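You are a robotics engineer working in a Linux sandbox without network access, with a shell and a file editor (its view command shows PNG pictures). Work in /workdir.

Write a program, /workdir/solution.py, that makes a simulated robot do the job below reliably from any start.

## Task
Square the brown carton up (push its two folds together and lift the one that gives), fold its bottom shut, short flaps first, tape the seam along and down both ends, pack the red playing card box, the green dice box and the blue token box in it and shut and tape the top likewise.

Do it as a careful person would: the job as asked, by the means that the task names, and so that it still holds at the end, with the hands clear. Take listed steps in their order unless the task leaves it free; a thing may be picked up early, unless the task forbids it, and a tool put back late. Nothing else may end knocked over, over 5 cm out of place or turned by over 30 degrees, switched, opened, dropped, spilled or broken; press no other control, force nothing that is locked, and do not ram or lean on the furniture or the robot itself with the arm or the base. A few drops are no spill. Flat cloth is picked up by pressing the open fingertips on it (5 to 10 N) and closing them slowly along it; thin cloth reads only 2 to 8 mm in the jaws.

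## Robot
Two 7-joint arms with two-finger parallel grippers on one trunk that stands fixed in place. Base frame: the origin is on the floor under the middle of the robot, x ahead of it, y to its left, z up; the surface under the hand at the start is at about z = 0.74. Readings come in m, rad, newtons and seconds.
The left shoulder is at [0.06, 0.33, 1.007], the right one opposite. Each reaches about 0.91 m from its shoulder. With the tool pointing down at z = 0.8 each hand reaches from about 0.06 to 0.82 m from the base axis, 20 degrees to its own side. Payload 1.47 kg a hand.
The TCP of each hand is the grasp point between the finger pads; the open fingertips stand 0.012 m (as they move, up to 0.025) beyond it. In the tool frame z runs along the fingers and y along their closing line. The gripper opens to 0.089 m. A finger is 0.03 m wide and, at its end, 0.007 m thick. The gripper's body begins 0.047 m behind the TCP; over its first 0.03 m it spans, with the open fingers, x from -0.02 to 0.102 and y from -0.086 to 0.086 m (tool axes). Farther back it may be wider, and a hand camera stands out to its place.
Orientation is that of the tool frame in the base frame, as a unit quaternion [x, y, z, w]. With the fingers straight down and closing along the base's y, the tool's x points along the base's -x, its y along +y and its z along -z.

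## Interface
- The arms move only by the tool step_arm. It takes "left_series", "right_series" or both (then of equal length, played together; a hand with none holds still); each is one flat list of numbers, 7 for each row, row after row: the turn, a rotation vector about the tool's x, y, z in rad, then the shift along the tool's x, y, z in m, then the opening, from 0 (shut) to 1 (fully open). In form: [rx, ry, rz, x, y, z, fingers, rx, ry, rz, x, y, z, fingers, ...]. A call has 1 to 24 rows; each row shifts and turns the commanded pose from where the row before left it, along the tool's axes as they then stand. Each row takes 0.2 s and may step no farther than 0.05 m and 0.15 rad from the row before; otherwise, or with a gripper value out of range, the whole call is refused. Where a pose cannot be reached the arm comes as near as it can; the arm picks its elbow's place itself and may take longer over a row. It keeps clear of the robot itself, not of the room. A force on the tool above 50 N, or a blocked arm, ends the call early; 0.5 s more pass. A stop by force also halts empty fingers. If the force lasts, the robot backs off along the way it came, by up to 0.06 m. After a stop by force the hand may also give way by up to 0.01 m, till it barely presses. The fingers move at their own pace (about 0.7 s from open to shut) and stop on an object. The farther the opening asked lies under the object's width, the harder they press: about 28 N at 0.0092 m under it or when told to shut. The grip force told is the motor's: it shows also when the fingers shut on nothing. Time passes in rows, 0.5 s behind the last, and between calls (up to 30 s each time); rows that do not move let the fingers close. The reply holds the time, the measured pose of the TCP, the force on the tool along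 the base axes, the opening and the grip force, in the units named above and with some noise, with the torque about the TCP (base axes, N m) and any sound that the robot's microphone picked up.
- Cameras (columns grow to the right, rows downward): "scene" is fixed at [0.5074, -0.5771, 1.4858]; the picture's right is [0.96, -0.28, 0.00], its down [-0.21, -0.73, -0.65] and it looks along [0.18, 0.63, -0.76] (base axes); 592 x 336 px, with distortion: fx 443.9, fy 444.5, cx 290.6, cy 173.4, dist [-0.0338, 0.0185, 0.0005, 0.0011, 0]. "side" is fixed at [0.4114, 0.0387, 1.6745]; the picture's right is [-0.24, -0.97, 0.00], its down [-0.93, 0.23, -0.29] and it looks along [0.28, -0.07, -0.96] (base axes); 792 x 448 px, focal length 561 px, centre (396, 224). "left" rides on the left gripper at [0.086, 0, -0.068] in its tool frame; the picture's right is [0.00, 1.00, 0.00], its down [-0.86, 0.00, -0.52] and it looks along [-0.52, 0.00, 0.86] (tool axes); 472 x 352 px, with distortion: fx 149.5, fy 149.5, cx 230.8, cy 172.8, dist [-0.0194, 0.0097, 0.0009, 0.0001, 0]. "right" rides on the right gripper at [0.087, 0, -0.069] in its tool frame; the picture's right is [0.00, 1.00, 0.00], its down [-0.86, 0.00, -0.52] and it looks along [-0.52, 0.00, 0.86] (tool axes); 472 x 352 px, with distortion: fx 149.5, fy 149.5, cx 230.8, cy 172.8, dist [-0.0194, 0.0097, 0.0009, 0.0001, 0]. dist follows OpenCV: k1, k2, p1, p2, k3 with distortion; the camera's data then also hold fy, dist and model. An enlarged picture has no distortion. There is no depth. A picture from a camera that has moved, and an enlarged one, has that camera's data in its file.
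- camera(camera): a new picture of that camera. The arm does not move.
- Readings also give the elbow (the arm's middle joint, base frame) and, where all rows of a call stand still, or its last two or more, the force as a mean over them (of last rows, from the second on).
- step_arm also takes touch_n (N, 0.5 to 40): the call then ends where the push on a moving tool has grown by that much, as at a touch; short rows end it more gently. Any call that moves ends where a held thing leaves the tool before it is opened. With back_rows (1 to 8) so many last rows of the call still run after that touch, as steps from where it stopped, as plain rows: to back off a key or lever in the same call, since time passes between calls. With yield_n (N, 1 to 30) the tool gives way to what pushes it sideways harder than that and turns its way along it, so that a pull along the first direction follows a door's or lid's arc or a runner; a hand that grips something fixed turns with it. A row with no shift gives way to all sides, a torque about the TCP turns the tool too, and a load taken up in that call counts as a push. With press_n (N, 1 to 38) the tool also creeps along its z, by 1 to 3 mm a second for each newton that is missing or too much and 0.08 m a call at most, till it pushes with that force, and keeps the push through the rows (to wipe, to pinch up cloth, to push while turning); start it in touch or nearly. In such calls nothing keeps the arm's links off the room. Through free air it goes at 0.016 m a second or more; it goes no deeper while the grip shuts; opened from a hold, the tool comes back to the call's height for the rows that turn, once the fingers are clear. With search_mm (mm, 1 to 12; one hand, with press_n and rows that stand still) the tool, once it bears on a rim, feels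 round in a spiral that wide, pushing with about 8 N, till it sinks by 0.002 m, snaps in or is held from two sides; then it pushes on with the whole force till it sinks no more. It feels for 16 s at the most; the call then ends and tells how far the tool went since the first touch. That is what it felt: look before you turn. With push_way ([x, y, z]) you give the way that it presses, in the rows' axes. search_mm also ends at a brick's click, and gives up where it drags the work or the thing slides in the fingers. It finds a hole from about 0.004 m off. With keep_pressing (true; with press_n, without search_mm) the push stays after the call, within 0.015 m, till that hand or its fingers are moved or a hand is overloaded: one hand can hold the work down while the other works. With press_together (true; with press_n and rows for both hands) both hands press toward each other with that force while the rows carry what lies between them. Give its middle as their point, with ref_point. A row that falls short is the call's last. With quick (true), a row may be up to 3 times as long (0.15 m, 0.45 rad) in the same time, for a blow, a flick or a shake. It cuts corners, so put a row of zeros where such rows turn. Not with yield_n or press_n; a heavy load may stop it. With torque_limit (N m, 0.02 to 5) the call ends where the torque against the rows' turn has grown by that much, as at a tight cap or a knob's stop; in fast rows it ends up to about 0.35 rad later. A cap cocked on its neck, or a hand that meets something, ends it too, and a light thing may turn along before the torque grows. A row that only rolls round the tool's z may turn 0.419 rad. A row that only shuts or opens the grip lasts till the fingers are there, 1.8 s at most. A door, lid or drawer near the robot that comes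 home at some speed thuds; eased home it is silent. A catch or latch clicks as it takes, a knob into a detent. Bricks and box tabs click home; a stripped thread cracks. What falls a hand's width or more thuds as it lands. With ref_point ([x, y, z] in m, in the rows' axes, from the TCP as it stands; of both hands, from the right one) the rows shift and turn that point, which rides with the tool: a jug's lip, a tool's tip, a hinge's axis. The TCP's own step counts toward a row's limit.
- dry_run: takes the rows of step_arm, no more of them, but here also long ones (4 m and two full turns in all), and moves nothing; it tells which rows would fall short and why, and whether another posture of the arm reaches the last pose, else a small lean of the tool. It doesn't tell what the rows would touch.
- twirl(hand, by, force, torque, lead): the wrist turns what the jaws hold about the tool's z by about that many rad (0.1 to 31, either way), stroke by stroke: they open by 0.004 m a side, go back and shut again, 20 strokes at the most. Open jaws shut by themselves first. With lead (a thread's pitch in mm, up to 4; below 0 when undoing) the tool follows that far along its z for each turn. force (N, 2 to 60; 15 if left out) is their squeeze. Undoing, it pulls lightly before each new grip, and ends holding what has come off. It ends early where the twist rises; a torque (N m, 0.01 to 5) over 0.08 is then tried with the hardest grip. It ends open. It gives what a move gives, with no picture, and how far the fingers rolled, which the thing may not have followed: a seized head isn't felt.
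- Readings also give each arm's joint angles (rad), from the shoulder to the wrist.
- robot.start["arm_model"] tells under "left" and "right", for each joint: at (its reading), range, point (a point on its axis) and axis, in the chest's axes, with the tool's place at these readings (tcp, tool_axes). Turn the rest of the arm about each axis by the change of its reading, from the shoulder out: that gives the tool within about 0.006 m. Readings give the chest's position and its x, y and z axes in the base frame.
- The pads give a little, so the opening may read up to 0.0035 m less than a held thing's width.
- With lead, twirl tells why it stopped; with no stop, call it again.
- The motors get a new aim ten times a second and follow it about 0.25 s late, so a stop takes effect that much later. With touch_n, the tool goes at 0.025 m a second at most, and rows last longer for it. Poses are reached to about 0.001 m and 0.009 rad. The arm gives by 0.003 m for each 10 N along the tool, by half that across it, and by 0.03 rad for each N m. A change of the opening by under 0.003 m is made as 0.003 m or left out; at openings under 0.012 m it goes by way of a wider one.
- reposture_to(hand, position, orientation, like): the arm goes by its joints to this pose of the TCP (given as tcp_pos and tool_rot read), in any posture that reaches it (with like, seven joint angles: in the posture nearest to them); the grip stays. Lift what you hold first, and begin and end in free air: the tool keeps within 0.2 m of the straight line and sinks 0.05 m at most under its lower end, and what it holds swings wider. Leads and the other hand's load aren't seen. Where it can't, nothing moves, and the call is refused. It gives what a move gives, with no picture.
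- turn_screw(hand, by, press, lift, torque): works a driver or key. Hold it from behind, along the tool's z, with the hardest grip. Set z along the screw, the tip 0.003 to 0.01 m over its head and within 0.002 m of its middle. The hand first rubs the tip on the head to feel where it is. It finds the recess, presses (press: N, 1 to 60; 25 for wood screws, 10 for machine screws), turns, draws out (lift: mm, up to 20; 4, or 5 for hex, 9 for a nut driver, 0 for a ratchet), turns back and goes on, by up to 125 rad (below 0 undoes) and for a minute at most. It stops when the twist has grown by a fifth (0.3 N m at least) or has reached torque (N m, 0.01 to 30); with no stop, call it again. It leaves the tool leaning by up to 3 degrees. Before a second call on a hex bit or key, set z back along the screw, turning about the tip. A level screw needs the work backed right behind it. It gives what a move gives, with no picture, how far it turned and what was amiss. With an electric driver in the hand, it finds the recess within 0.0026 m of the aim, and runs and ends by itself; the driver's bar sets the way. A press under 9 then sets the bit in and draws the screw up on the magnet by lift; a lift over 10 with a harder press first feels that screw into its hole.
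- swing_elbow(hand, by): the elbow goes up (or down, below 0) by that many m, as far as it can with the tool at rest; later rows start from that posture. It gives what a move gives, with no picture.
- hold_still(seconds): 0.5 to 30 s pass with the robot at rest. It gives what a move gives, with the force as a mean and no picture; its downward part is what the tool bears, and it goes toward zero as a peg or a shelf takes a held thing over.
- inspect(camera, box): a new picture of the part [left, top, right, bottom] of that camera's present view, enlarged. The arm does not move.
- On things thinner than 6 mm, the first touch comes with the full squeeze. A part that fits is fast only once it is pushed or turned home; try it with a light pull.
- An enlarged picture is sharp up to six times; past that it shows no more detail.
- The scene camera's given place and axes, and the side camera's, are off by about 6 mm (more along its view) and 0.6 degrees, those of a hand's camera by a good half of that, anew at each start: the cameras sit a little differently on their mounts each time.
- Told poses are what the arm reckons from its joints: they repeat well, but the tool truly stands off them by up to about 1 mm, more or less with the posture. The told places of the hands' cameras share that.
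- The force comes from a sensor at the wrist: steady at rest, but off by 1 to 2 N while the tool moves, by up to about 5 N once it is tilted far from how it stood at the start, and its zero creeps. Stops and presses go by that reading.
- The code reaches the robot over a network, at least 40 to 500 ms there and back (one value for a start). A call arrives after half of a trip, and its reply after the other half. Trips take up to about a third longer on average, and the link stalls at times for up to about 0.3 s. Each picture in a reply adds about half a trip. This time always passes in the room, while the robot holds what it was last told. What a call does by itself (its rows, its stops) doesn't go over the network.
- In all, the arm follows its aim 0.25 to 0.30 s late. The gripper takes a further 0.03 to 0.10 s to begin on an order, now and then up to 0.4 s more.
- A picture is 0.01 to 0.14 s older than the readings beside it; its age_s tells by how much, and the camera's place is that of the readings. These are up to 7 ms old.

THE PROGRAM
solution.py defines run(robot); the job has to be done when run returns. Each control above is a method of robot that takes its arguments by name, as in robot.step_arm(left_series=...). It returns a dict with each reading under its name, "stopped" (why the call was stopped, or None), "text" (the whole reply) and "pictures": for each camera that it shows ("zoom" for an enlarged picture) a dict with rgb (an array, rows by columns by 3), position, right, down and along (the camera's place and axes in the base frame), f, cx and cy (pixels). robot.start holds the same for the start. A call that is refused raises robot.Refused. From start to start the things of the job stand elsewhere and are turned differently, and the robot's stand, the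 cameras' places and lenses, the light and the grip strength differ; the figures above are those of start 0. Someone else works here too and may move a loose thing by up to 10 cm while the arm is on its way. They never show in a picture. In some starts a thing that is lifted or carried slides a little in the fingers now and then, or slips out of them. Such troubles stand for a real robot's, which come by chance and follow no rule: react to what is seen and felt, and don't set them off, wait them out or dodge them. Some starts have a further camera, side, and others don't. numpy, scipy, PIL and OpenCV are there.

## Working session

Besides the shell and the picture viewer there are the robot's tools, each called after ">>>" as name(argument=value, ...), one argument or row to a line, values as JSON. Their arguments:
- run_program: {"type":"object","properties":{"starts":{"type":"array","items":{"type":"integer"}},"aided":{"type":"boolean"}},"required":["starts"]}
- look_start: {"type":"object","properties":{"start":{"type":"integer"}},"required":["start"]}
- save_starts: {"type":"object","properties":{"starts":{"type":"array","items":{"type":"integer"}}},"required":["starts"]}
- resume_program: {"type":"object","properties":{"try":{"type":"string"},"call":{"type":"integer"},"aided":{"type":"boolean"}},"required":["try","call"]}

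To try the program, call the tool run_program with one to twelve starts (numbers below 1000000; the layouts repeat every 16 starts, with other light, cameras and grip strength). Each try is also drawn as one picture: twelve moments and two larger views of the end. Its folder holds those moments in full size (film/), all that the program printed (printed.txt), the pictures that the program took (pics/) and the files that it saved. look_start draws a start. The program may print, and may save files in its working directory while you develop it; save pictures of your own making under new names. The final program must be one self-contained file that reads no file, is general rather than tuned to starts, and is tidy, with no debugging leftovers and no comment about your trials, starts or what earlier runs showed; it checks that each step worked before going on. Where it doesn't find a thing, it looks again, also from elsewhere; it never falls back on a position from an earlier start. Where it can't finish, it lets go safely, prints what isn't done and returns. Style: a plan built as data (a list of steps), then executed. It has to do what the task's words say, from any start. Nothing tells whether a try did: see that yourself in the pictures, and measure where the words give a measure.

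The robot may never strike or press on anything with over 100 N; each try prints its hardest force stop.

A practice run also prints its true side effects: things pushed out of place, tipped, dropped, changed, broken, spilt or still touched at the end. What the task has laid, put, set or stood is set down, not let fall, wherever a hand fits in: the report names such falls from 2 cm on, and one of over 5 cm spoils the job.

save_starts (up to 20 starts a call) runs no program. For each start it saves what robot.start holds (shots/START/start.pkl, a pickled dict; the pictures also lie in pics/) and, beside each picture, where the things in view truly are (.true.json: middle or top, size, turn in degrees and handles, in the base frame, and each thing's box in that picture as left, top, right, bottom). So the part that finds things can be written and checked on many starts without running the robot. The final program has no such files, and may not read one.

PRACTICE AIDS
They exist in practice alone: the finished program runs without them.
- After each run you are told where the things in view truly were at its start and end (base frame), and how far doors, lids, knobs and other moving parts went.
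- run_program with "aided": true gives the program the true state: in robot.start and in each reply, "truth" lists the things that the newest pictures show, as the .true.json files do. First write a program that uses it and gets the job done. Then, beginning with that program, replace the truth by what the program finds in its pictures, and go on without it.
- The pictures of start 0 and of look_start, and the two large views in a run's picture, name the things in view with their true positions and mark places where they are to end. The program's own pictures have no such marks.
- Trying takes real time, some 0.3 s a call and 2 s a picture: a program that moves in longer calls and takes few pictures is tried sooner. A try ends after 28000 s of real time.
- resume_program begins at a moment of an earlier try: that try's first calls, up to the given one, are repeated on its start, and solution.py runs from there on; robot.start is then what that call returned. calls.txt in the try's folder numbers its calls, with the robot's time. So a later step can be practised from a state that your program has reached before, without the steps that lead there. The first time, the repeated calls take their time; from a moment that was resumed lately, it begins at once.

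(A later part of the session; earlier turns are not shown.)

```bash
cd /workdir; cat src/b_shapes.py src/c_sight.py
```

```text
# ---------------------------------------------------------------------------- the things

BOARD = 0.0035                    # the carton: its board's thickness,
LENGTH, WIDTH = 0.2, 0.14         # its inside,
LONG_HINGE, SHORT_HINGE = 0.0455, 0.041  # the flaps' hinges above its middle,
FLAP = 0.071                      # and the flaps' length
END, FLANK = LENGTH / 2 + BOARD, WIDTH / 2 + BOARD  # its outer faces from its middle
LID = LONG_HINGE + BOARD / 2
MIDDLE = {"lying": FLANK, "on flaps": LONG_HINGE + FLAP, "upright": LID}  # the height of its middle in each stance

BOXES = {"red": (0.058, 0.089, 0.020), "green": (0.052, 0.055, 0.036), "blue": (0.055, 0.070, 0.032)}
# Where across the carton each box goes. They are stacked in the middle, so that the short flaps can dip past them.
SEATS = {"red": 0.0, "green": -0.0395, "blue": 0.032}
TITLES = {"carton": "carton", "gun": "tape gun", "tail": "tape gun's handle",
          "red": "red playing card box", "green": "green dice box", "blue": "blue token box"}

GUN_MIDDLE = 0.029                # the gun as it lies, its nose toward +x
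GUN_HANDLE = np.array([-0.089, -0.0165, GUN_MIDDLE])
GUN_ROLL = np.array([0.036, 0.010, GUN_MIDDLE])
GUN_ROLLER = np.array([0.1415, -0.0505, GUN_MIDDLE])
ROLLER_RADIUS = 0.012

# How a thing rests: as it should, on another side or, if it is the gun, on the rim of its roll and one of its ends.
FLAT, TIPPED, NOSE_DOWN, TAIL_DOWN = range(4)
EDGE_SLOPES = {NOSE_DOWN: 49, TAIL_DOWN: -22}


class Block(NamedTuple):
    """A cuboid. Where rings are given, it shows these circles (radius, height) in place of its edges."""
    centre: np.ndarray
    half: tuple
    axes: np.ndarray = np.eye(3)
    rings: tuple = None

    def placed(self, rot, shift):
        return self._replace(centre=rot @ self.centre + shift, axes=rot @ self.axes)

    def outline(self, spacing):
        """Points on the edges and the edges' directions, in the block's own axes."""
        points, tangents = [], []
        for radius, height in self.rings or ():
            for angle in np.arange(0, 360, np.degrees(spacing / radius)):
                points.append(radius * heading(angle) + height * Z)
                tangents.append(heading(angle + 90))
        for axis in range(3 if self.rings is None else 0):
            count = int(2 * self.half[axis] / spacing)
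            for share, one, other in itertools.product((np.arange(count) + 0.5) / max(count, 1), (-1, 1), (-1, 1)):
                points.append(np.roll([2 * share - 1, one, other], axis) * self.half)
                tangents.append(np.eye(3)[axis])
        return np.reshape(points, (-1, 3)), np.reshape(tangents, (-1, 3))

    def gap(self, points):
        """How far points are outside the block; below zero inside."""
        beyond = np.abs((points - self.centre) @ self.axes) - self.half
        return np.linalg.norm(np.maximum(beyond, 0), axis=-1) + np.minimum(beyond.max(-1), 0)

    def hides(self, points, eye):
        """Which points lie behind or in the block, as seen from an eye."""
        start = (points - self.centre) @ self.axes
        ray = (eye - points) @ self.axes + 1e-9
        half = np.array(self.half) - 0.0004
        near, far = (-half - start) / ray, (half - start) / ray
        return np.maximum(np.minimum(near, far).max(-1), 0) < np.minimum(np.maximum(near, far).min(-1), 1)


def stood(blocks, place):
    return [block.placed(place.axes, place.at()) for block in blocks]


def carton_blocks(stance, square=90.0, upper=(0, 0, 0, 0), lower=0):
    """The four walls, the upper flaps and the lower ones, each in the order near, right, far, left."""
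    slant = WIDTH * heading(square)
    corners = np.array([0 * X, LENGTH * X, LENGTH * X + slant, slant]) - (LENGTH * X + slant) / 2
    walls, flaps = [], {1: [], -1: []}
    for index, (start, end) in enumerate(zip(corners, np.roll(corners, -1, 0))):
        along, half = unit(end - start), np.linalg.norm(end - start) / 2
        out, hinge = np.cross(along, Z), (LONG_HINGE, SHORT_HINGE)[index % 2]
        middle = (start + end + out * BOARD) / 2
        walls.append(Block(middle, (half, BOARD / 2, hinge), np.column_stack([along, out, Z])))
        for way, fold in ((1, upper[index]), (-1, lower)):
            reach = way * Z * cos(fold) - out * sin(fold)
            flaps[way].append(Block(middle + way * hinge * Z + reach * FLAP / 2, (half - 0.003, BOARD / 2, FLAP / 2),
                                    np.column_stack([along, np.cross(along, reach), reach])))
    blocks = walls + flaps[1] + flaps[-1]
    if stance == "lying":
        return [block.placed(np.column_stack([X, Z, -Y]), (slant[1] / 2 + BOARD) * Z) for block in blocks]
    return [block.placed(np.eye(3), MIDDLE[stance] * Z) for block in blocks]


def tape_blocks(stance):
    return [Block((MIDDLE[stance] + LID - 0.03) * Z, (END + 0.0005, 0.024, 0.0305))]


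def box_size(colour, rest):
    return BOXES[colour][::-1] if rest == TIPPED else BOXES[colour]


def box_blocks(size, floor):
    return [Block((floor + size[2] / 2) * Z, tuple(np.array(size) / 2))]


def on_edge(slope):
    """The axes and the origin of the gun as it stands on its roll or roller, the middle of its handle over the origin."""
    nose = X * cos(slope) - Z * sin(slope)
    axes = np.column_stack([nose, np.cross(Y, nose), Y])
    height = max(0.054 - axes[2] @ GUN_ROLL, ROLLER_RADIUS - axes[2] @ GUN_ROLLER)
    return axes, np.r_[-axes[:2] @ GUN_HANDLE, height]


def gun_blocks(rest=FLAT):
    """The handle, the roll and the roller; unless the gun lies on it, also the plate that hides half of the roll."""
    faces = (0.024, -0.024) if rest in EDGE_SLOPES else (0.024,)
    blocks = [Block(GUN_HANDLE, (0.064, 0.0102, 0.013)),
              Block(GUN_ROLL, (0.042, 0.042, 0.024), rings=tuple(itertools.product((0.054, 0.036), faces))),
              Block(GUN_ROLLER, (0.009, 0.009, 0.025), rings=((ROLLER_RADIUS, 0.025),))]
    plate = Block(np.array([0.031, -0.012, 0.002]), (0.068, 0.032, 0.002), rings=())
    if rest == TIPPED:
        return [block._replace(centre=block.centre * (1, -1, -1) + 2 * GUN_MIDDLE * Z) for block in blocks + [plate]]
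    return [block.placed(*on_edge(EDGE_SLOPES[rest])) for block in blocks + [plate]] if rest in EDGE_SLOPES else blocks


def leaflet_blocks():
    """The leaning leaflet behind the work, from the middle of its foot."""
    return [Block(np.array([0.065, 0, 0.13]), (0.01, 0.215, 0.145), turn_matrix(np.radians(23) * Y)),
            Block(np.array([0.14, 0, 0.1]), (0.06, 0.215, 0.1))]


def hand_blocks(pose):
    """The room that a hand takes: its camera, its body, the wrist, and the fingers with their knuckles."""
    spread, tip = pose.grip * FULL_OPENING / 2, tip_length(pose.grip)
    parts = [((0.089, 0, -0.085), (0.014, 0.013, 0.017)), ((0, 0, -0.098), (0.031, 0.05, 0.052)),
             ((-0.045, 0, -0.102), (0.012, 0.03, 0.019)), ((0, 0, -0.22), (0.038, 0.038, 0.07))]
    for side in (-1, 1):
        parts += [((0, side * (spread + 0.0063), tip - 0.025), (0.0158, 0.007, 0.026)),
                  ((0, side * (spread + 0.014), tip - 0.053), (0.018, 0.016, 0.009)),
                  ((0, side * (spread + 0.019), tip - 0.078), (0.02, 0.025, 0.018))]
    return [Block(np.array(centre), half).placed(pose.rot, pose.pos) for centre, half in parts]


def edge_points(blocks, spacing=0.005):
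    return np.concatenate([block.centre + block.outline(spacing)[0] @ block.axes.T for block in blocks])


@lru_cache
def hand_points(grip):
    return edge_points(hand_blocks(Pose(np.zeros(3), np.eye(3), grip)))


def clearance(points, blocks):
    return min((block.gap(points).min() for block in blocks), default=1.0)


def hand_room(pose, blocks):
    return clearance(hand_points(round(pose.grip, 2)) @ pose.rot.T + pose.pos, blocks)


# ---------------------------------------------------------------------------- pictures

class View:
    """A picture, the geometry of the camera that took it, and the blocks that stood in its way."""

    def __init__(self, rgb, position, axes, focal, centre, in_the_way=()):
        self.rgb = rgb
        self.position = np.asarray(position, float)
        self.axes = np.asarray(axes, float)
        self.focal = focal
        self.centre = np.asarray(centre, float)
        self.in_the_way = list(in_the_way)

    @classmethod
    def of(cls, picture):
        return cls(picture["rgb"], picture["position"], [picture[key] for key in ("right", "down", "along")],
                   picture["f"], (picture["cx"] - 0.5, picture["cy"] - 0.5))

    @property
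    def size(self):
        return np.array(self.rgb.shape[1::-1])

    def placed(self, rot, shift):
        return View(self.rgb, rot @ self.position + shift, self.axes @ rot.T, self.focal, self.centre,
                    [block.placed(rot, shift) for block in self.in_the_way])

    def without_print(self, point):
        """The picture without thin bright lines, such as the print on a box at a point."""
        width = 2 * int(0.0014 * self.scale(point) + 1) + 1
        rgb = cv2.morphologyEx(np.uint8(self.rgb), cv2.MORPH_OPEN, cv2.getStructuringElement(cv2.MORPH_ELLIPSE, (width, width)))
        return View(rgb, self.position, self.axes, self.focal, self.centre, self.in_the_way)

    def only(self, hues):
        """The picture with nothing but what has some hues."""
        amount = np.clip((self.tones @ np.transpose(hues)).min(-1), 0.3, 0.7)
        return View(np.dstack([300 * amount] * 3), self.position, self.axes, self.focal, self.centre, self.in_the_way)

    def project(self, points):
        local = (np.asarray(points) - self.position) @ self.axes.T
        return self.centre + self.focal * local[..., :2] / np.maximum(local[..., 2:], 1e-3)

    def scale(self, point):
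        return self.focal / np.linalg.norm(point - self.position)

    def shows(self, points, blocks=()):
        pixels = self.project(points)
        seen = np.all((pixels > 2) & (pixels < self.size - 3), -1)
        for block in (*self.in_the_way, *blocks):
            seen &= ~block.hides(points, self.position)
        return seen

    @cached_property
    def tones(self):
        """Brightness, red against green, and green against blue, all as logarithms."""
        red, green, blue = np.log(cv2.GaussianBlur(np.float32(self.rgb), (0, 0), 0.7) + 10).transpose(2, 0, 1)
        return np.dstack([(red + 2 * green + blue) / 4, red - green, green - blue])

    @cached_property
    def unhidden(self):
        """One for the pixels that show none of the blocks in the way, zero for the others."""
        pixels = np.stack(np.meshgrid(*(np.arange(1, side, 4) for side in self.size)), -1)
        rays = np.dstack([(pixels - self.centre) / self.focal, np.ones(pixels.shape[:2])]) @ self.axes
        free = np.ones(pixels.shape[:2], np.float32)
        for block in self.in_the_way:
            free[block.hides(self.position + rays, self.position)] = 0
        return cv2.resize(cv2.erode(free, None), self.rgb.shape[1::-1])

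    def tones_at(self, points):
        return sample(self.tones, self.project(points))

    def edge_maps(self, blur):
        """For each of twelve directions, how near each pixel is to an edge that runs across it."""
        tones = cv2.GaussianBlur(self.tones * EDGE_WEIGHTS, (0, 0), 0.8)
        right, down = cv2.Scharr(tones, -1, 1, 0) / 32, cv2.Scharr(tones, -1, 0, 1) / 32
        slopes = [np.linalg.norm(right * np.float32(cos(a)) + down * np.float32(sin(a)), axis=-1) for a in range(0, 180, 15)]
        disc = cv2.getStructuringElement(cv2.MORPH_ELLIPSE, (2 * int(blur) + 1,) * 2)
        maps = [np.maximum(slope - 1.5 * slopes[index - 6], 0) for index, slope in enumerate(slopes)]
        maps = [cv2.GaussianBlur(cv2.dilate(edge / (edge + 0.03), disc), (0, 0), blur / 2 + 0.5) for edge in maps]
        return np.array([edge - cv2.GaussianBlur(edge, (0, 0), 4 * blur + 8) / 2 - 0.08 for edge in maps]) * self.unhidden


EDGE_WEIGHTS = np.float32([1.0, 2.0, 1.0])


def sample(image, pixels):
    flat = np.float32(pixels).reshape(len(pixels), -1, 2)
    return cv2.remap(image, flat, None, cv2.INTER_LINEAR, borderMode=cv2.BORDER_REPLICATE).reshape(*pixels.shape[:-1], -1)


class Fit(NamedTuple):
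    """A thing as it was found: its place, the angles that give its shape, and how much of its outline was there."""
    place: Place
    angles: np.ndarray
    support: float


class Outline:
    """The edges of a thing's blocks, to be matched with the edges in pictures."""

    def __init__(self, build, angles=(), spacing=0.008):
        self.build = build
        self.angles = np.array(angles, float)
        outlines = [block.outline(spacing) for block in build(*angles)]
        self.owner = np.concatenate([[index] * len(points) for index, (points, _) in enumerate(outlines)]).astype(int)
        self.points, self.tangents = (np.concatenate(part) for part in zip(*outlines))

    def placed(self, place, angles):
        """The blocks, the points and the edges' directions in the base frame."""
        blocks = stood(self.build(*angles), place)
        centres, axes = (np.array([getattr(block, part) for block in blocks])[self.owner] for part in ("centre", "axes"))
        return blocks, centres + np.einsum("nij,nj->ni", axes, self.points), np.einsum("nij,nj->ni", axes, self.tangents)

    def scores(self, views, maps, place, angles, shifts):
        """How well the outline lies on edges, for each of some shifts."""
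        blocks, points, tangents = self.placed(place, angles)
        scores = np.zeros(len(shifts))
        for view, edges in zip(views, maps):
            own = ~np.any([block.hides(points, view.position) for block in blocks], 0)
            normals = edge_normals(view, points[own], tangents[own])
            bins = np.round(np.degrees(np.arctan2(normals[:, 1], normals[:, 0])) / 15).astype(int) % 12
            pixels = np.round(view.project(points[own] + shifts[:, None])).astype(int)
            inside = np.all((pixels >= 0) & (pixels < view.size), -1)
            column, row = np.clip(pixels, 0, view.size - 1).transpose(2, 0, 1)
            scores += (edges[bins, row, column] * inside).sum(1)
        return scores

    def search(self, views, guess, reach, turn, step=0.004, turn_step=3, shapes=None):
        """The best place on a grid around a guess. Of several shapes, given by their angles, the best is kept."""
        offsets = np.arange(-reach, reach + step / 2, step)
        shifts = np.array([(x, y, 0) for x in offsets for y in offsets])
        maps = [view.edge_maps(step / 2 * view.scale(guess.at())) for view in views]
        found = []
        yaws = guess.yaw + np.arange(-turn, turn + turn_step / 2, turn_step)
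        for angles, yaw in itertools.product(shapes or [self.angles], yaws):
            scores = self.scores(views, maps, guess._replace(yaw=yaw), angles, shifts)
            x, y, _ = shifts[scores.argmax()]
            found.append((scores.max(), Place(guess.x + x, guess.y + y, yaw), tuple(angles)))
        _, place, self.angles = max(found)
        return place

    def bend(self, views, place, choices):
        """The best angles, tried one at a time from the choices for each."""
        maps = [view.edge_maps(0.002 * view.scale(place.at())) for view in views]
        angles = list(self.angles)
        for index, values in choices.items():
            angles[index] = max(values, key=lambda value: self.scores(
                views, maps, place, angles[:index] + [value] + angles[index + 1:], np.zeros((1, 3)))[0])
        return angles

    def matches(self, view, place, angles, window):
        """Which points are in view, and for those the nearest clear edge: its pixel, normal and weight."""
        blocks, points, tangents = self.placed(place, angles)
        seen = np.flatnonzero(view.shows(points, blocks))
        if not len(seen):
            return seen, np.zeros((0, 2)), np.zeros((0, 2)), np.zeros(0)
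        pixels, normals = view.project(points[seen]), edge_normals(view, points[seen], tangents[seen])
        spread = max(1.5, window * view.scale(place.at()))
        offsets = np.arange(-np.ceil(2 * spread) - 1, np.ceil(2 * spread) + 1.1, 0.5)
        lines = pixels[:, None] + offsets[:, None] * normals[:, None]
        tones = sum(sample(view.tones, lines + side * normals[:, None, ::-1] * (1, -1)) for side in (-1.5, 0, 1.5)) / 3
        slope = np.linalg.norm((tones[:, 2:] - tones[:, :-2]) * EDGE_WEIGHTS, axis=-1)
        before, here, after = slope[:, :-2], slope[:, 1:-1], slope[:, 2:]
        clear = (here >= before) * (here > after) * here ** 2 / (here ** 2 + 0.04 ** 2) * here ** 0.25
        pick = np.arange(len(seen)), (clear * np.exp(-(offsets[2:-2] / spread) ** 2 / 2)).argmax(1)
        peak = 0.25 * (after[pick] - before[pick]) / np.maximum(2 * here[pick] - before[pick] - after[pick], 1e-6)
        found = offsets[2:-2][pick[1]] + np.clip(peak, -0.25, 0.25)
        clarity = (clear[pick] > 0) * here[pick] ** 2 / (here[pick] ** 2 + 0.03 ** 2)
        return seen, pixels + found[:, None] * normals, normals, clarity

    def refine(self, views, place, angles=None, windows=(0.004, 0.003, 0.002, 0.001, 0.001)):
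        """Moves and bends the outline onto the nearest edges."""
        state = np.r_[place, self.angles if angles is None else angles]
        units = np.r_[0.001, 0.001, 0.5, np.ones(len(state) - 3)]
        for window in windows:
            matched = [self.matches(view, Place(*state[:3]), state[3:], window) for view in views]

            def misses(change):
                changed = state + change * units
                points = self.placed(Place(*changed[:3]), changed[3:])[1]
                return np.concatenate([((view.project(points[seen]) - pixels) * normals).sum(1)
                                       for view, (seen, pixels, normals, _) in zip(views, matched)])

            weights = np.concatenate([match[3] for match in matched])
            miss = misses(0)
            slopes = np.array([misses(change) - miss for change in np.eye(len(state))]).T
            change = np.zeros(len(state))
            for scale in (4, 2, 1, 1):
                trust = weights / (1 + ((miss + slopes @ change) / scale) ** 2)
                stiffness = slopes.T @ (slopes * trust[:, None]) + 0.05 * np.eye(len(state))
                change = -np.linalg.solve(stiffness, slopes.T @ (trust * miss))
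            state = state + change * units
        close = np.abs(miss + slopes @ change) < max(1.5, 0.001 * views[0].scale(place.at()))
        support = np.sum(weights * close) / max(len(weights), 30)
        return Fit(Place(*state[:3]), state[3:], support)


def edge_normals(view, points, tangents):
    along = view.project(points + 0.001 * tangents) - view.project(points)
    return along[:, ::-1] * (1, -1) / (np.linalg.norm(along, axis=1, keepdims=True) + 1e-9)


def corrected(view, pose, error):
    """A view from a hand's camera, given how far that camera sits off its told place in the tool's axes."""
    rot = turn_matrix(pose.rot @ error[3:])
    return View(view.rgb, view.position + pose.rot @ error[:3], view.axes @ rot.T, view.focal, view.centre, view.in_the_way)


def mount_errors(shots, outline):
    """The errors of the hand cameras' mounts, from shots (hand, pose, view, fit) of one thing at rest."""
    usual, middle = np.tile([0.0025] * 3 + [0.004] * 3, (2, 1)), np.mean([fit.place for *_, fit in shots], 0)

    def meaning(state):
        errors = dict(zip(HANDS, state[3:].reshape(2, 6) * usual))
        views = [corrected(view, pose, errors[hand]) for hand, pose, view, _ in shots]
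        return errors, views, Place(*(middle + state[:3] * (0.001, 0.001, 0.5)))

    def misses(state):
        _, views, place = meaning(state)
        points = outline.placed(place, ())[1]
        parts = [0.25 * weights * ((view.project(points[seen]) - pixels) * normals).sum(1)
                 for view, (seen, pixels, normals, weights) in zip(views, matched)]
        return np.concatenate([*parts, 0.5 * state[3:]])

    best, matched = np.zeros(15), [outline.matches(view, fit.place, (), 0.003) for *_, view, fit in shots]
    for window in (0.003, 0.002, 0.002, 0.001, 0.001):
        best = least_squares(misses, best, loss="soft_l1", f_scale=0.3, diff_step=1e-3, ftol=1e-4).x
        errors, views, place = meaning(best)
        matched = [outline.matches(view, place, (), window) for view in views]
    return errors
```

```bash
cd /workdir; cat dev/off.py; cat dev/harness.py; ls runs/084_start90 | head -100 | tr '\n' ' '
```

```text
"""offline helpers: from off import *"""
import glob,pickle,time,sys
exec(''.join(open(f).read() for f in sorted(glob.glob('/workdir/src/*.py'))))
exec(open('/workdir/dev/truth.py').read())
_h=open('/workdir/dev/harness.py').read(); exec(_h[_h.index('def rich'):_h.index('def fresh')])
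np.set_printoptions(precision=4, suppress=True, linewidth=170)
def load(f):
    d=rich(pickle.load(open(f,'rb')))
    if 'bench' in d:
        b=Bench(object.__new__(Rig)); b.__dict__.update(d['bench']); b.rig.lost=set(); d['bench']=b; return d
    V=[]
    for v in d['views']:
        w=View(v['rgb'],v['position'],v['axes'],v['focal'],v['centre']-0.5,hand_blocks(Pose(*v['pose']))[1:])
        w.pose=Pose(*v['pose']); w.hand=v.get('hand'); V.append(w)
    d['views']=V; return d
def shots(pat): return sorted(glob.glob('/workdir/runs/'+pat+'.pkl'))
def tplace(T,k):
    if k=='flat':
        if 'brown carton' in T: k='brown carton'
        else:
            p=Place(*T['inside']['top'][:2],T['inside']['yaw']); return p.shifted(0,0.0395)
    k=NAMES.get(k,k)
    return Place(*T[k]['centre'][:2],T[k]['yaw'])
def draw(view,o=None,place=None,angles=None,k=1,col=(0,255,255)):
    im=cv2.resize(np.ascontiguousarray(view.rgb[...,::-1]).astype(np.uint8),None,fx=k,fy=k,interpolation=cv2.INTER_CUBIC)
    if o is not None:
        B,P,_=o.placed(place,o.angles if angles is None else angles)
        for p in view.project(P[view.shows(P,B)]): cv2.circle(im,tuple(int(x) for x in np.round(((p+0.5)*k-0.5)*16)),16,col,-1,cv2.LINE_AA,4)
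    return im
def mont(ims,cols=2,out='/workdir/m.png'):
    h=max(i.shape[0] for i in ims); w=max(i.shape[1] for i in ims); R=(len(ims)+cols-1)//cols; M=np.zeros((h*R,w*cols,3),np.uint8)
    for n,i in enumerate(ims): M[n//cols*h:n//cols*h+i.shape[0],n%cols*w:n%cols*w+i.shape[1]]=i
    cv2.imwrite(out,M)
def show_fit(d,k=1,fit=None):
    b=d['bench']; f=fit or d['fit']; a=b.angles.copy(); a[list(d['args'][2])]=f.angles
    o=Outline(lambda:carton_blocks(b.stance,a[0],a[1:],b.lower))
    return [draw(v,o,f.place,k=k) for v in d['views']]
cv2.setNumThreads(1)
import pickle, os, sys, time, glob, traceback
np.set_printoptions(precision=4, suppress=True, linewidth=170)
TRUTH={}; SEEN={}; COUNT=[0]; VIEWS=[]; BENCH=[None]; LOG=open('log.txt','w'); BRIEF=[]
def log(*a): print(COUNT[0],*a,file=LOG); LOG.flush()
def _note(r):
    for t in r.get('truth') or []:
        k=t['name'].replace('brown carton ',''); TRUTH[k]=t; SEEN[k]=COUNT[0]
_call=Rig.call
def _where():
    fs=[f for f in traceback.extract_stack() if f.name not in('_where','_call2','play','move','call','<module>','shift','grip','run','perform','<lambda>','<listcomp>','_picture2','picture','wrapped') and f.filename==_call.__code__.co_filename]
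    return '>'.join(f.name for f in fs[:3])+''
def _call2(s,name,**a):
    try: r=_call(s,name,**a)
    except s.robot.Refused as e: log('REFUSED',name,str(e)[:200]); COUNT[0]+=int(CFG.get('refcount',0)); raise
    COUNT[0]+=1; _note(r)
    if name not in('inspect','camera'):
        extra=[l for l in r['text'].split('\n') if not l.startswith(('t:','left_','right_','chest','left joints','right joints','stops so far'))]
        hs=[h for h in HANDS if h+'_series' in a or a.get('hand')==h]
        log('t%.0f'%r['t'],_where(),*['%s F%s w%.1f/%.0f e%.1f sw%.0f q%s'%(h[0].upper(),np.round(s.force(h),1),1e3*s.width(h),r[h+'_grasp_force'],1e3*np.linalg.norm(s.measured(h).pos-s.aim[h].pos),s.arms[h].swivel(s.joints(h)),np.round(s.joints(h)[4:],1)) for h in hs],('TEXT '+' | '.join(extra)[:260]) if extra else '')
    return r
Rig.call=_call2
_picture=Rig.picture
def _picture2(s,hand,*a,**k):
    v=_picture(s,hand,*a,**k); v.pose=s.measured(hand); v.hand=hand; VIEWS.append(v); del VIEWS[:-8]; return v
Rig.picture=_picture2
def plain(o):
    if isinstance(o,(Pose,Place,Block,Fit,Grasp)): return ('@',type(o).__name__,[plain(x) for x in o])
    if isinstance(o,(Rig,Bench,Arm,View)): return ('@@',type(o).__name__,{k:plain(v) for k,v in o.__dict__.items() if k not in('robot','tones','unhidden','obstacles','troubles')})
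    if isinstance(o,dict): return {k:plain(v) for k,v in o.items() if k not in('pictures','truth')}
    if isinstance(o,list) or type(o) is tuple and any(isinstance(x,Place) for x in o): return [plain(v) for v in o]
    return o
def rich(o):
    if isinstance(o,tuple) and len(o)==3 and isinstance(o[0],str) and o[0]=='@': return None if o[1]=='Grasp' and len(o[2])<6 else globals()[o[1]](*[rich(x) for x in o[2]])
    if isinstance(o,tuple) and len(o)==3 and isinstance(o[0],str) and o[0]=='@@':
        x=object.__new__(globals()[o[1]]); x.__dict__.update(rich(o[2])); return x
    if isinstance(o,dict): return {k:rich(v) for k,v in o.items()}
    if isinstance(o,list): return [rich(v) for v in o]
    return o
def fresh(n=2): return {k:t for k,t in TRUTH.items() if SEEN[k]>COUNT[0]-n}
def keep(tag,views,**more):
    b=BENCH[0]
    pickle.dump(plain(dict(tag=tag,views=list(views),truth=fresh(len(views)),T=fresh(len(views)),bench={k:v for k,v in b.__dict__.items() if k!='rig'},**more)),open('shot_%04d_%s.pkl'%(COUNT[0],tag),'wb'))
exec(open('/workdir/dev/truth.py').read())
_fit=Bench.fit_carton
def _fit2(s,views,reach,turn,choices):
    t=time.process_time(); f=_fit(s,views,reach,turn,choices); keep('carton',views,args=[reach,turn,choices],fit=f)
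    log('FIT',s.stance,'n%d'%len(views),'at',np.round(f.place,3),'sup %.2f'%f.support,dict(zip(choices,np.round(f.angles).astype(int).tolist())),carton_error(fresh(len(views)),s,f),'%.1fs'%(time.process_time()-t)); return f
Bench.fit_carton=_fit2
_sight=Bench.sight
def _sight2(s,name,*a,**k):
    r=_sight(s,name,*a,**k); keep(name,VIEWS[-1:]); T=fresh(1).get(NAMES[name])
    log('SIGHT',name,r,'rest%d'%s.rests[name],np.round(s.places[name],3),'err',err(s.places[name],Place(*T['centre'][:2],T['yaw']),360 if name=='gun' else 180) if T else '?'); return r
Bench.sight=_sight2
def _sig(r): return np.r_[r['t']/100,r['left_tcp_pos'],r['right_tcp_pos']]
def run(robot):
    first=0; t0=time.time()
    if robot.start['t']>0.5:
        fs=glob.glob('/workdir/dev/st/*.st'); f=min(fs,key=lambda f:(round(np.linalg.norm(np.array(os.path.basename(f)[:-3].split('_'),float)-_sig(robot.start)),3),-os.path.getmtime(f)))
        f='/workdir/runs/'+CFG['state']+'.st' if 'state' in CFG else f
        bench,first,COUNT[0],tr=pickle.load(open(f,'rb')); bench=rich(bench); bench.rig.robot=robot; bench.rig.troubles=(Failure,robot.Refused); bench.packed=list(bench.packed); bench.rig.__dict__.setdefault('lost',set()); bench.__dict__.setdefault('home',bench.places.get('gun')); bench.rig.reading.update(robot.start); TRUTH.update(tr); SEEN.update(dict.fromkeys(tr,-9))
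        log('resumed',os.path.basename(f),_sig(robot.start))
        for o,n in((bench,Bench(bench.rig)),):
            for k,v in n.__dict__.items(): o.__dict__.setdefault(k,v)
        bench.rig.obstacles=partial(bench.blocks,'carton','leaflet')
    else: bench=Bench(Rig(robot))
    BENCH[0]=bench; _note(robot.start)
    globals()['ATTEMPTS']=int(CFG.get('tries',ATTEMPTS))
    try:
        if 'before' in globals(): before(bench)
        for i in range(first,len(PLAN)+1):
            pickle.dump((plain(bench),i,COUNT[0],TRUTH),open('/workdir/dev/st/'+'_'.join('%.4f'%x for x in _sig(bench.rig.reading))+'.st','wb'))
            pickle.dump((plain(bench),i,COUNT[0],TRUTH),open('%d.st'%i,'wb'))
            BRIEF.append('%d@%d'%(i,COUNT[0]))
            if i>=int(CFG.get('stop',len(PLAN))): break
            log('=====',i,PLAN[i].title)
            if not perform(bench,PLAN[i]): print('GAVE UP',i,PLAN[i].title); break
        if 'after' in globals(): after(bench)
    except Exception: print('CRASH',repr(sys.exc_info()[1])[:200],*['%s:%d'%(f.name,f.lineno) for f in traceback.extract_tb(sys.exc_info()[2])])
    print(' '.join(BRIEF),'t %.0f real %.0f'%(bench.rig.reading['t'],time.time()-t0))
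_inhand=Bench.in_hand
def _inhand2(s,hand,grasped,*a):
    name=s.rig.holding[hand]; r=None
    try: r=_inhand(s,hand,grasped,*a); return r
    finally:
        p=s.rig.measured(hand); keep('held'+name,VIEWS[-1:],grasped=grasped); T=fresh(1).get(NAMES[name])
        if r is not None:
            c=p.pos+p.rot@(r.pos+r.rot@((GUN_MIDDLE if name=='gun' else BOXES[name][2]/2)*Z))
            log('HELD',name,'slip',np.round(1e3*(grasped.rot@r.pos+grasped.pos-TABLE*Z),1),np.round(np.degrees(turn_vector(grasped.rot@r.rot)),1),'err',np.round(1e3*(c-T['centre']),1) if T else '?')
Bench.in_hand=_inhand2

_cg=choose_grasp
def choose_grasp(b,c):
    r=_cg(b,c); log('GRASP',c,'%.1f'%r[0],r[1] and '%s %s way %d tilt %d off %.3f in %d'%r[1]); return r

_letgo=let_go
def let_go(b):
    log('TROUBLE',repr(sys.exc_info()[1]),'<'.join('%s:%d'%(f.name,f.lineno) for f in traceback.extract_tb(sys.exc_info()[2])[:0:-1])); _letgo(b)
_ct=seam_is_taped
def seam_is_taped(b):
    r=_ct(b); keep('tape',VIEWS[-2:]); log('SEAM',r); return r
_me=mount_errors
def mount_errors(shots,outline):
    r=_me(shots,outline); keep('mount',[s[2] for s in shots],fits=[s[3] for s in shots]); log('MOUNT',*[np.round(1e3*r[h],1) for h in HANDS]); return r
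_si=shows_inside
def shows_inside(b,c):
    r=_si(b,c); keep('inside'+c,VIEWS[-1:]); T=fresh(1).get(NAMES[c]); log('INSIDE',c,r,np.round(b.carton.local(b.places[c].at()),3),'true',T and np.round(b.carton.local(T['centre']),3)); return r
_pe=Bench.pick_out_on_edge
def _pe2(s,views):
    t=time.process_time(); r=_pe(s,views); keep('edge',views); log('SIGHT edge',r,s.rests['gun'],np.round(s.places['gun'],3),'true',TRUTH.get('red tape gun',{}).get('handles'),'%.0fs'%(time.process_time()-t)); return r
Bench.pick_out_on_edge=_pe2
calls.txt film film.png log.txt pics printed.txt shot_0128_gun.pkl shot_0131_gun.pkl shot_0148_gun.pkl shot_0154_gun.pkl shot_0157_gun.pkl shot_0160_gun.pkl shot_0164_gun.pkl shot_0167_gun.pkl shot_0170_gun.pkl shot_0174_gun.pkl shot_0177_gun.pkl shot_0190_gun.pkl shot_0196_gun.pkl shot_0197_gun.pkl shot_0201_gun.pkl shot_0202_edge.pkl shot_0202_gun.pkl shot_0221_gun.pkl shot_0225_gun.pkl shot_0228_gun.pkl shot_0240_gun.pkl shot_0245_gun.pkl shot_0246_gun.pkl shot_0250_gun.pkl shot_0251_edge.pkl shot_0251_gun.pkl shot_0263_gun.pkl shot_0264_gun.pkl shot_0268_gun.pkl shot_0269_edge.pkl shot_0269_gun.pkl shot_0281_gun.pkl shot_0282_gun.pkl shot_0286_gun.pkl shot_0287_edge.pkl shot_0287_gun.pkl shot_0299_gun.pkl shot_0300_gun.pkl shot_0304_gun.pkl shot_0305_edge.pkl shot_0305_gun.pkl shot_0319_gun.pkl shot_0320_gun.pkl shot_0324_gun.pkl shot_0325_edge.pkl shot_0325_gun.pkl shot_0337_gun.pkl shot_0338_gun.pkl shot_0342_gun.pkl shot_0343_edge.pkl shot_0343_gun.pkl shot_0355_gun.pkl shot_0356_gun.pkl shot_0360_gun.pkl shot_0361_edge.pkl shot_0361_gun.pkl shot_0373_gun.pkl shot_0374_gun.pkl shot_0378_gun.pkl shot_0379_edge.pkl shot_0379_gun.pkl shot_0399_gun.pkl shot_0404_gun.pkl shot_0407_gun.pkl solution.py 
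```

```bash
cd /workdir; cat src/d_survey.py src/e_rig.py src/z_plan.py
```

```text
# ---------------------------------------------------------------------------- the view from above

CELL = 0.004
REDNESS, BROWNNESS = np.array([0, 1, -1]), np.array([0, 1, 1])


class Look(NamedTuple):
    """How a thing looks from above: the hues that it has, how much of them at least, its height, its patches and its symmetry."""
    hues: tuple
    contrast: float
    height: float
    patches: tuple
    period: float


HUES = {"carton": ([-REDNESS], 0.25), "gun": ([REDNESS, (0, 2, 0)], 0.6), "red": ([REDNESS, (0, 2, 0)], 0.65),
        "green": ([-REDNESS, (0, -1.5, 0)], 0.55), "blue": ([(0, -0.4, -1), (0, 0, -1.4)], 0.45)}
FLAT_LOOK = Look(*HUES["carton"], 0.01, [(0, 0, 0.17, 0.114)], 180)
GUN_LOOKS = {FLAT: (0.045, [(*GUN_HANDLE[:2], 0.064, 0.0105), (*GUN_ROLL[:2], 0.031, 0.031)], 360),
             TIPPED: (0.045, [(-0.095, -GUN_HANDLE[1], 0.058, 0.0105), (0.037, -0.031, 0.022, 0.009)], 360),
             NOSE_DOWN: (0.165, [(0, 0, 0.04, 0.013)], 180),
             TAIL_DOWN: (0.035, [(0, 0, 0.06, 0.016)], 180)}


def look_of(name, rest, floor=0.0):
    if name == "gun":
        return Look(*HUES[name], *GUN_LOOKS[rest])
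    length, width, height = box_size(name, rest)
    return Look(*HUES[name], floor + 0.6 * height, [(0, 0, length / 2, width / 2)], 180)


def level_grid(place, reach, height):
    offsets = np.arange(-round(reach / CELL), round(reach / CELL) + 1) * CELL
    return place.at(height=height) + offsets[:, None, None] * place.along + offsets[None, :, None] * place.across


def hue_map(view, grid, hues, blocks=()):
    """The least of some hues over a grid of points, and where the view shows the grid, away from some blocks."""
    seen = view.shows(grid, [block._replace(half=np.add(block.half, 0.012)) for block in blocks])
    tones = view.tones_at(grid)
    cast = np.median(tones[seen] @ REDNESS) if seen.any() else 0  # neither wood nor grey has a redness of its own
    return np.float32(((tones - cast * REDNESS / 2) @ np.transpose(hues)).min(-1) * seen), np.float32(seen)


def standing_out(maps, inside, around):
    """For each point of some hue maps, by how much a patch there exceeds its surroundings, as far as both are seen."""
    kernels = [np.float32(part / part.sum()) for part in (inside, around)]
    total, count = 0, 0
    for values, seen in maps:
        (inner, inner_seen), (outer, outer_seen) = (
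            [cv2.filter2D(image, -1, kernel, borderType=cv2.BORDER_CONSTANT) for image in (values, seen)] for kernel in kernels)
        weight = np.minimum(inner_seen, outer_seen) ** 2
        total = total + weight * (inner / (inner_seen + 1e-3) - outer / (outer_seen + 1e-3))
        count = count + weight
    return np.maximum(total / np.maximum(count, 0.8), 0)


def spot(views, look, guess, reach, blocks=()):
    """The place within reach of a guess where all of a thing's patches stand out best, and by what share of its contrast."""
    size = max(np.hypot(abs(x) + a, abs(y) + b) for x, y, a, b in look.patches) + 0.02
    grid = level_grid(guess._replace(yaw=0), reach + size, look.height)
    maps = [hue_map(view, grid, look.hues, blocks) for view in views]
    maps = [(np.clip(values / look.contrast, 0, 1), seen) for values, seen in maps]
    within = np.linalg.norm(grid - guess.at(height=look.height), axis=-1) < reach + 0.02
    best = (0, guess)
    for yaw in np.arange(0, look.period, 10):
        local = Place(0, 0, yaw).local(level_grid(Place(0, 0, 0), size, 0))
        outside = np.array([np.maximum(abs(local[..., 0] - x) - a, abs(local[..., 1] - y) - b) for x, y, a, b in look.patches])
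        around = (outside.min(0) > 0.003) & (outside.min(0) < 0.02)
        scores = np.prod([standing_out(maps, part < 0, around) for part in outside], 0) ** (1 / len(outside)) * within
        if scores.max() > best[0]:
            best = scores.max(), Place(*grid.reshape(-1, 3)[scores.argmax(), :2], yaw)
    return best[::-1]


def border(views, start, reach, span, slide, rise):
    """The middle of the clearest straight border ahead of a place at which wood begins (rise 1) or ends (rise -1)."""
    best = (-np.inf, start)
    ahead, aside = np.arange(0, reach, CELL), np.arange(-span / 2 - slide, span / 2 + slide, 2 * CELL)
    for turn in np.arange(-24, 25, 2):
        place = start.shifted(turn=turn)
        grid = place.at() + ahead[:, None, None] * place.along + aside[None, :, None] * place.across
        total, count = 0, 0
        for values, seen in (hue_map(view, grid, [BROWNNESS]) for view in views):
            both = seen[4:] * seen[:-4]
            total = total + np.clip(rise * (values[4:] - values[:-4]), -0.4, 0.4) * both
            count = count + both
        scores = uniform_filter(total / np.maximum(count, 1), (3, int(span / 2 / CELL)), mode="constant")
        row, column = np.unravel_index(scores.argmax(), scores.shape)
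        best = max(best, (scores.max(), place.shifted(ahead[row + 2], aside[column])))
    return best[::-1]


# ---------------------------------------------------------------------------- the robot

class Rig:
    """The robot: it takes its hands along paths of poses, and pictures with their cameras."""

    def __init__(self, robot):
        self.robot = robot
        self.troubles = (Failure, robot.Refused, ValueError)
        self.reading = dict(robot.start)
        self.arms = {hand: Arm(hand, robot.start["arm_model"][hand], np.array(robot.start["chest position"])) for hand in HANDS}
        self.aim = {hand: self.measured(hand, 1.0) for hand in HANDS}
        self.lens = {hand: View.of(robot.start["pictures"][hand]).placed(pose.rot.T, -pose.pos @ pose.rot)
                     for hand, pose in self.aim.items()}
        self.mount_error = {hand: np.zeros(6) for hand in HANDS}
        self.zero = {hand: np.zeros(3) for hand in HANDS}
        self.holding = dict.fromkeys(HANDS)
        self.lost = set()      # what has slipped in or from the fingers and is not yet set right
        self.sounds = []
        self.obstacles = list  # gives the blocks that the arms keep away from

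    def call(self, name, **arguments):
        reply = getattr(self.robot, name)(**arguments)
        self.reading.update(reply)
        for line in re.findall(r"heard: (.*)", reply["text"]):
            self.sounds += re.findall(r"\w+", line)
        return reply

    def measured(self, hand, grip=None):
        rot = Rotation.from_quat(self.reading[hand + "_tool_rot"]).as_matrix()
        return Pose(np.array(self.reading[hand + "_tcp_pos"]), rot, self.aim[hand].grip if grip is None else grip)

    def force(self, hand):
        return self.reading[hand + "_wrist_force"] - self.zero[hand]

    def tare(self, *hands):
        self.zero.update({hand: np.array(self.reading[hand + "_wrist_force"]) for hand in hands})

    def width(self, hand):
        return self.reading[hand + "_gripper_width"]

    def joints(self, hand):
        return np.array(self.reading[hand + "_joint angles"])

    def move(self, step=0.04, turn=0.13, rest=0, touch=None, **ways):
        """Takes hands through their poses, in time with each other. True where a touch ended the move."""
        ways = {hand: way if isinstance(way, list) else [way] for hand, way in ways.items()}
        return self.play({hand: path + path[-1:] * rest for hand, path in subdivided(self.aim, ways, step, turn).items()}, touch)

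    def play(self, paths, touch):
        arguments = {"touch_n": touch} if touch else {}
        while any(paths.values()):
            for hand, path in paths.items():
                rows = []
                for pose in path[:24]:
                    last, self.aim[hand] = self.aim[hand], pose
                    rows += [*turn_vector(last.rot.T @ pose.rot), *(pose.pos - last.pos) @ last.rot, pose.grip]
                arguments[hand + "_series"] = [float(number) for number in rows]
            reply = self.call("step_arm", **arguments)
            stop = reply["stopped"]
            if stop or "out of reach" in reply["text"]:
                self.aim.update({hand: self.measured(hand) for hand in paths})
                if not stop:
                    raise Failure("a hand cannot reach its place")
                if "held thing left" not in stop:
                    if touch and "as much as was asked" in stop:
                        return True
                    raise Failure("the arm was stopped: " + stop)
                self.check_holds()
                row = re.search(r"row (\d+)", stop)
                done = int(row.group(1)) if row else 24
                return self.move(step=0.02, touch=touch, **{hand: path[done:] or path[-1:] for hand, path in paths.items()})
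            self.check_holds()
            paths = {hand: path[24:] for hand, path in paths.items()}
        return False

    def check_holds(self):
        for hand, name in self.holding.items():
            if name and self.width(hand) < self.aim[hand].grip * FULL_OPENING + 0.0015:
                self.holding[hand] = None
                self.lost.add(name)
                raise Failure(f"the {TITLES[name]} is not between the fingers")

    def shift(self, hand, by, **options):
        return self.move(**{hand: self.aim[hand].moved(by)}, **options)

    def bear(self, poses_at, gaps, force, deepest):
        """Narrows a gap for each hand in `poses_at(gap)` until they push with a force. Returns these gaps."""
        outward = {hand: unit(pose.pos - poses_at(0)[hand].pos) for hand, pose in poses_at(0.01).items()}
        gaps, give, last = np.broadcast_to(gaps, len(outward)), 0.00045, None
        for _ in range(10):
            self.move(step=0.004, rest=2, **{hand: poses_at(gap)[hand] for hand, gap in zip(outward, gaps)})
            missing = force - np.array([self.force(hand) @ way for hand, way in outward.items()])
            if abs(missing.mean()) < 1.5:
                return gaps
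            if gaps.max() <= deepest and missing.mean() > 0:
                break
            if last and missing.mean() * last < 0:
                give /= 1 - missing.mean() / last
            gaps, last = np.maximum(gaps - np.clip(missing * give, -0.005, 0.005), deepest), missing.mean()
        raise Failure("the hands do not meet what they should press on")

    def grip(self, **openings):
        self.move(**{hand: self.aim[hand].opened(grip) for hand, grip in openings.items()})

    def seize(self, hand, name, grip):
        self.holding[hand] = name
        self.grip(**{hand: grip})

    def lower(self, hand, pose, opening, tolerance=0.018):
        """Lowers what a hand holds until it bears, which it should do near a pose, and opens the fingers."""
        self.move(step=0.004, touch=3, **{hand: pose.moved(-0.008 * Z)})
        if self.aim[hand].pos[2] > pose.pos[2] + tolerance:
            raise Failure(f"the {TITLES[self.holding[hand]]} meets something on its way down")
        self.holding[hand] = None
        self.grip(**{hand: opening})

    def back_off(self, hands):
        """Takes hands off what they press on and up into free air. They keep only what they are meant to hold."""
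        self.settle(*hands)
        poses = {}
        for hand in hands:
            pose, force = self.aim[hand], np.maximum(self.force(hand), (-np.inf, -np.inf, 0))
            caught = not self.holding[hand] and self.width(hand) > pose.grip * FULL_OPENING + 0.002
            poses[hand] = pose.moved(0.015 * force / max(np.linalg.norm(force), 5)).opened(1.0 if caught else pose.grip)
        self.move(step=0.004, **poses)
        self.rise(FREE_AIR, hands, step=0.015)

    def settle(self, *hands):
        """In free air: takes the measured pose as the start of the next move, which then makes up for any drift."""
        self.aim.update({hand: self.measured(hand) for hand in hands})

    def approach(self, elbow=(-12, 70), **ways):
        """In free air: takes hands to the first poses of their ways, in postures that suit the rest of these ways."""
        for hand, way in ways.items():
            free = FREE_AIR
            if self.holding[hand] == "gun":
                free += GUN_HANG
                self.ease_elbow(hand, way, elbow)
            arm, joints = self.arms[hand], self.joints(hand)
            high = arm.lifted(way[0] if len(ways) == 1 else way[0]._replace(pos=self.aim[hand].pos), free)
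            effort = partial(arm.effort, elbow=elbow, obstacles=self.obstacles())
            direct, anew = (subdivided({hand: start}, {hand: lead + way}, 0.08, 0.25)[hand]
                            for start, lead in ((self.aim[hand], arm.way_round(self.aim[hand], way[0])), (high, [])))
            options = [(effort(joints, direct), ())]
            if options[0][0] > 2:
                options += [(2 + effort(start, anew) + 0.15 * np.sum((start - joints)[:6] ** 2), tuple(start))
                            for swivel in np.linspace(elbow[0], elbow[1] - 10, 5) for start in arm.postures(high, swivel)]
            cost, start = min(options)
            if cost == np.inf:
                raise Failure("a hand cannot reach its place")
            if start:
                self.rise(free, ways)
                self.reposture(hand, high, np.array(start))
        self.move(**{hand: self.arms[hand].way_round(self.aim[hand], way[0]) for hand, way in ways.items()})
        self.settle(*ways)

    def ease_elbow(self, hand, way, elbow):
        """In free air: swings the elbow to where the arm follows a way with most ease, the hand staying where it is."""
        arm, pose = self.arms[hand], self.aim[hand]
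        path = subdivided({hand: pose}, {hand: way}, 0.08, 0.25)[hand]
        swung = [arm.solve(self.joints(hand), pose, swivel) for swivel in range(*elbow, 5)]
        best = min([self.joints(hand)] + [each for each in swung if each is not None and arm.room(each).min() > 0.12],
                   key=lambda each: arm.effort(each, path, elbow, self.obstacles()))
        if np.abs(best - self.joints(hand)).max() > 0.1:
            self.reposture(hand, pose, best)

    def reposture(self, hand, pose, joints):
        """Goes to a pose by the joints, if need be in stages."""
        arm = self.arms[hand]
        start = self.joints(hand)
        for parts in (1, 2, 4):
            try:
                for share in np.arange(1, parts + 1) / parts:
                    like = start + share * (joints - start)
                    pos, rot = (pose.pos, pose.rot) if share == 1 else arm.forward(like)[:2]
                    pos = np.r_[pos[:2], max(pos[2], min(pose.pos[2], self.aim[hand].pos[2]))]
                    stop = self.call("reposture_to", hand=hand, position=pos.tolist(), like=like.tolist(),
                                     orientation=Rotation.from_matrix(rot).as_quat().tolist())["stopped"]
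                    self.settle(hand)
                    if stop:
                        raise Failure("the arm was stopped: " + stop)
                return
            except self.robot.Refused:
                start = self.joints(hand)
        raise Failure("the arm finds no way to its next posture")

    def rise(self, height, hands=HANDS, **options):
        """Takes hands straight up to a height over the table, if they are lower."""
        low = {hand: self.arms[hand].lifted(self.aim[hand], height) for hand in hands
               if self.aim[hand].pos[2] < TABLE + height - 0.01}
        if low:
            self.move(**low, **options)

    def picture(self, hand, points=None, margin=0.0):
        """A new picture from a hand's camera, enlarged to show the given points with a margin around them."""
        poses = {each: self.measured(each, self.width(each) / FULL_OPENING) for each in HANDS}
        lens = self.lens[hand].placed(poses[hand].rot, poses[hand].pos)
        low, high = np.zeros(2), lens.size
        if points is not None:
            pixels = lens.project(np.concatenate([points + margin * way for way in (X, Y, -X, -Y)]))
            low = np.clip(pixels.min(0) - 4, 0, lens.size - 60)
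            high = np.clip(pixels.max(0) + 4, low + 60, lens.size)
        view = View.of(self.call("inspect", camera=hand, box=[int(edge) for edge in (*low, *high)])["pictures"]["zoom"])
        view.in_the_way = [block for pose in poses.values() for block in hand_blocks(pose)[1:]]
        return corrected(view, poses[hand], self.mount_error[hand])


# ---------------------------------------------------------------------------- the plan

def take_hands_clear(bench):
    bench.rig.rise(FREE_AIR)


class Step(NamedTuple):
    title: str
    action: object
    arguments: tuple = ()


PLAN = [
    Step("find the carton", find_carton),
    Step("find the tape gun, the boxes and the free room", find_the_rest),
    Step("clear a place to work", clear_work_place),
    Step("slide the carton clear", make_room),
    Step("square the carton", square),
    Step("stand it bottom up", roll, ("on flaps",)),
    Step("fold the bottom's short flaps", fold_short_flaps),
    Step("fold the bottom's long flaps", fold_long_flaps),
    Step("take the tape gun", take_gun),
    Step("tape the bottom", tape),
    Step("put the gun back", return_gun),
    Step("look the bottom over", look_over),
    Step("lay the carton on its side", roll, ("lying",)),
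    Step("stand it upright", roll, ("upright",)),
    Step("spread the top's long flaps", spread_flaps),
    Step("pack the red playing card box", pack, ("red",)),
    Step("pack the green dice box", pack, ("green",)),
    Step("pack the blue token box", pack, ("blue",)),
    Step("fold the top's short flaps", fold_short_flaps),
    Step("fold the top's long flaps", fold_long_flaps),
    Step("take the tape gun again", take_gun),
    Step("tape the top", tape),
    Step("put the gun back for good", return_gun),
    Step("look the top over", look_over),
    Step("take the hands clear", take_hands_clear),
]
ATTEMPTS = 6


def let_go(bench):
    """Takes the hands off the work: the tape gun first, while the left hand still steadies the carton."""
    rig = bench.rig
    for hands in (["right"], ["left"]) if rig.holding["right"] == "gun" else (HANDS,):
        with suppress(*rig.troubles):
            rig.back_off(hands)


def empty_hands(bench):
    for name in filter(None, list(bench.rig.holding.values())):
        if name in BOXES:
            return_box(bench, name)
        else:
            return_gun(bench)


def restore(bench):
    """Brings the standing carton back to the work place if it has got far from it."""
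    if bench.stance != "lying" and "gun" not in bench.rig.lost:
        goal = work_place(bench)
        if bench.carton.distance(goal) > 0.04 or abs(bench.carton.yaw - goal.yaw) > 12:
            empty_hands(bench)
            roll(bench, bench.stance)


def perform(bench, step):
    """Tries a step a few times, each time from what is then to be seen. True if it worked."""
    for bench.attempt in range(ATTEMPTS):
        try:
            if bench.attempt % 2:
                restore(bench)
            step.action(bench, *step.arguments)
            return True
        except bench.rig.troubles as trouble:
            print(f"{step.title}: {trouble}")
            let_go(bench)
    return False


def run(robot):
    bench = Bench(Rig(robot))
    for index, step in enumerate(PLAN):
        if not perform(bench, step):
            perform(bench, Step("put down what the hands hold", empty_hands))
            print("Not done: " + "; ".join(step.title for step in PLAN[index:]))
            return
    print("The carton is packed and taped.")
```

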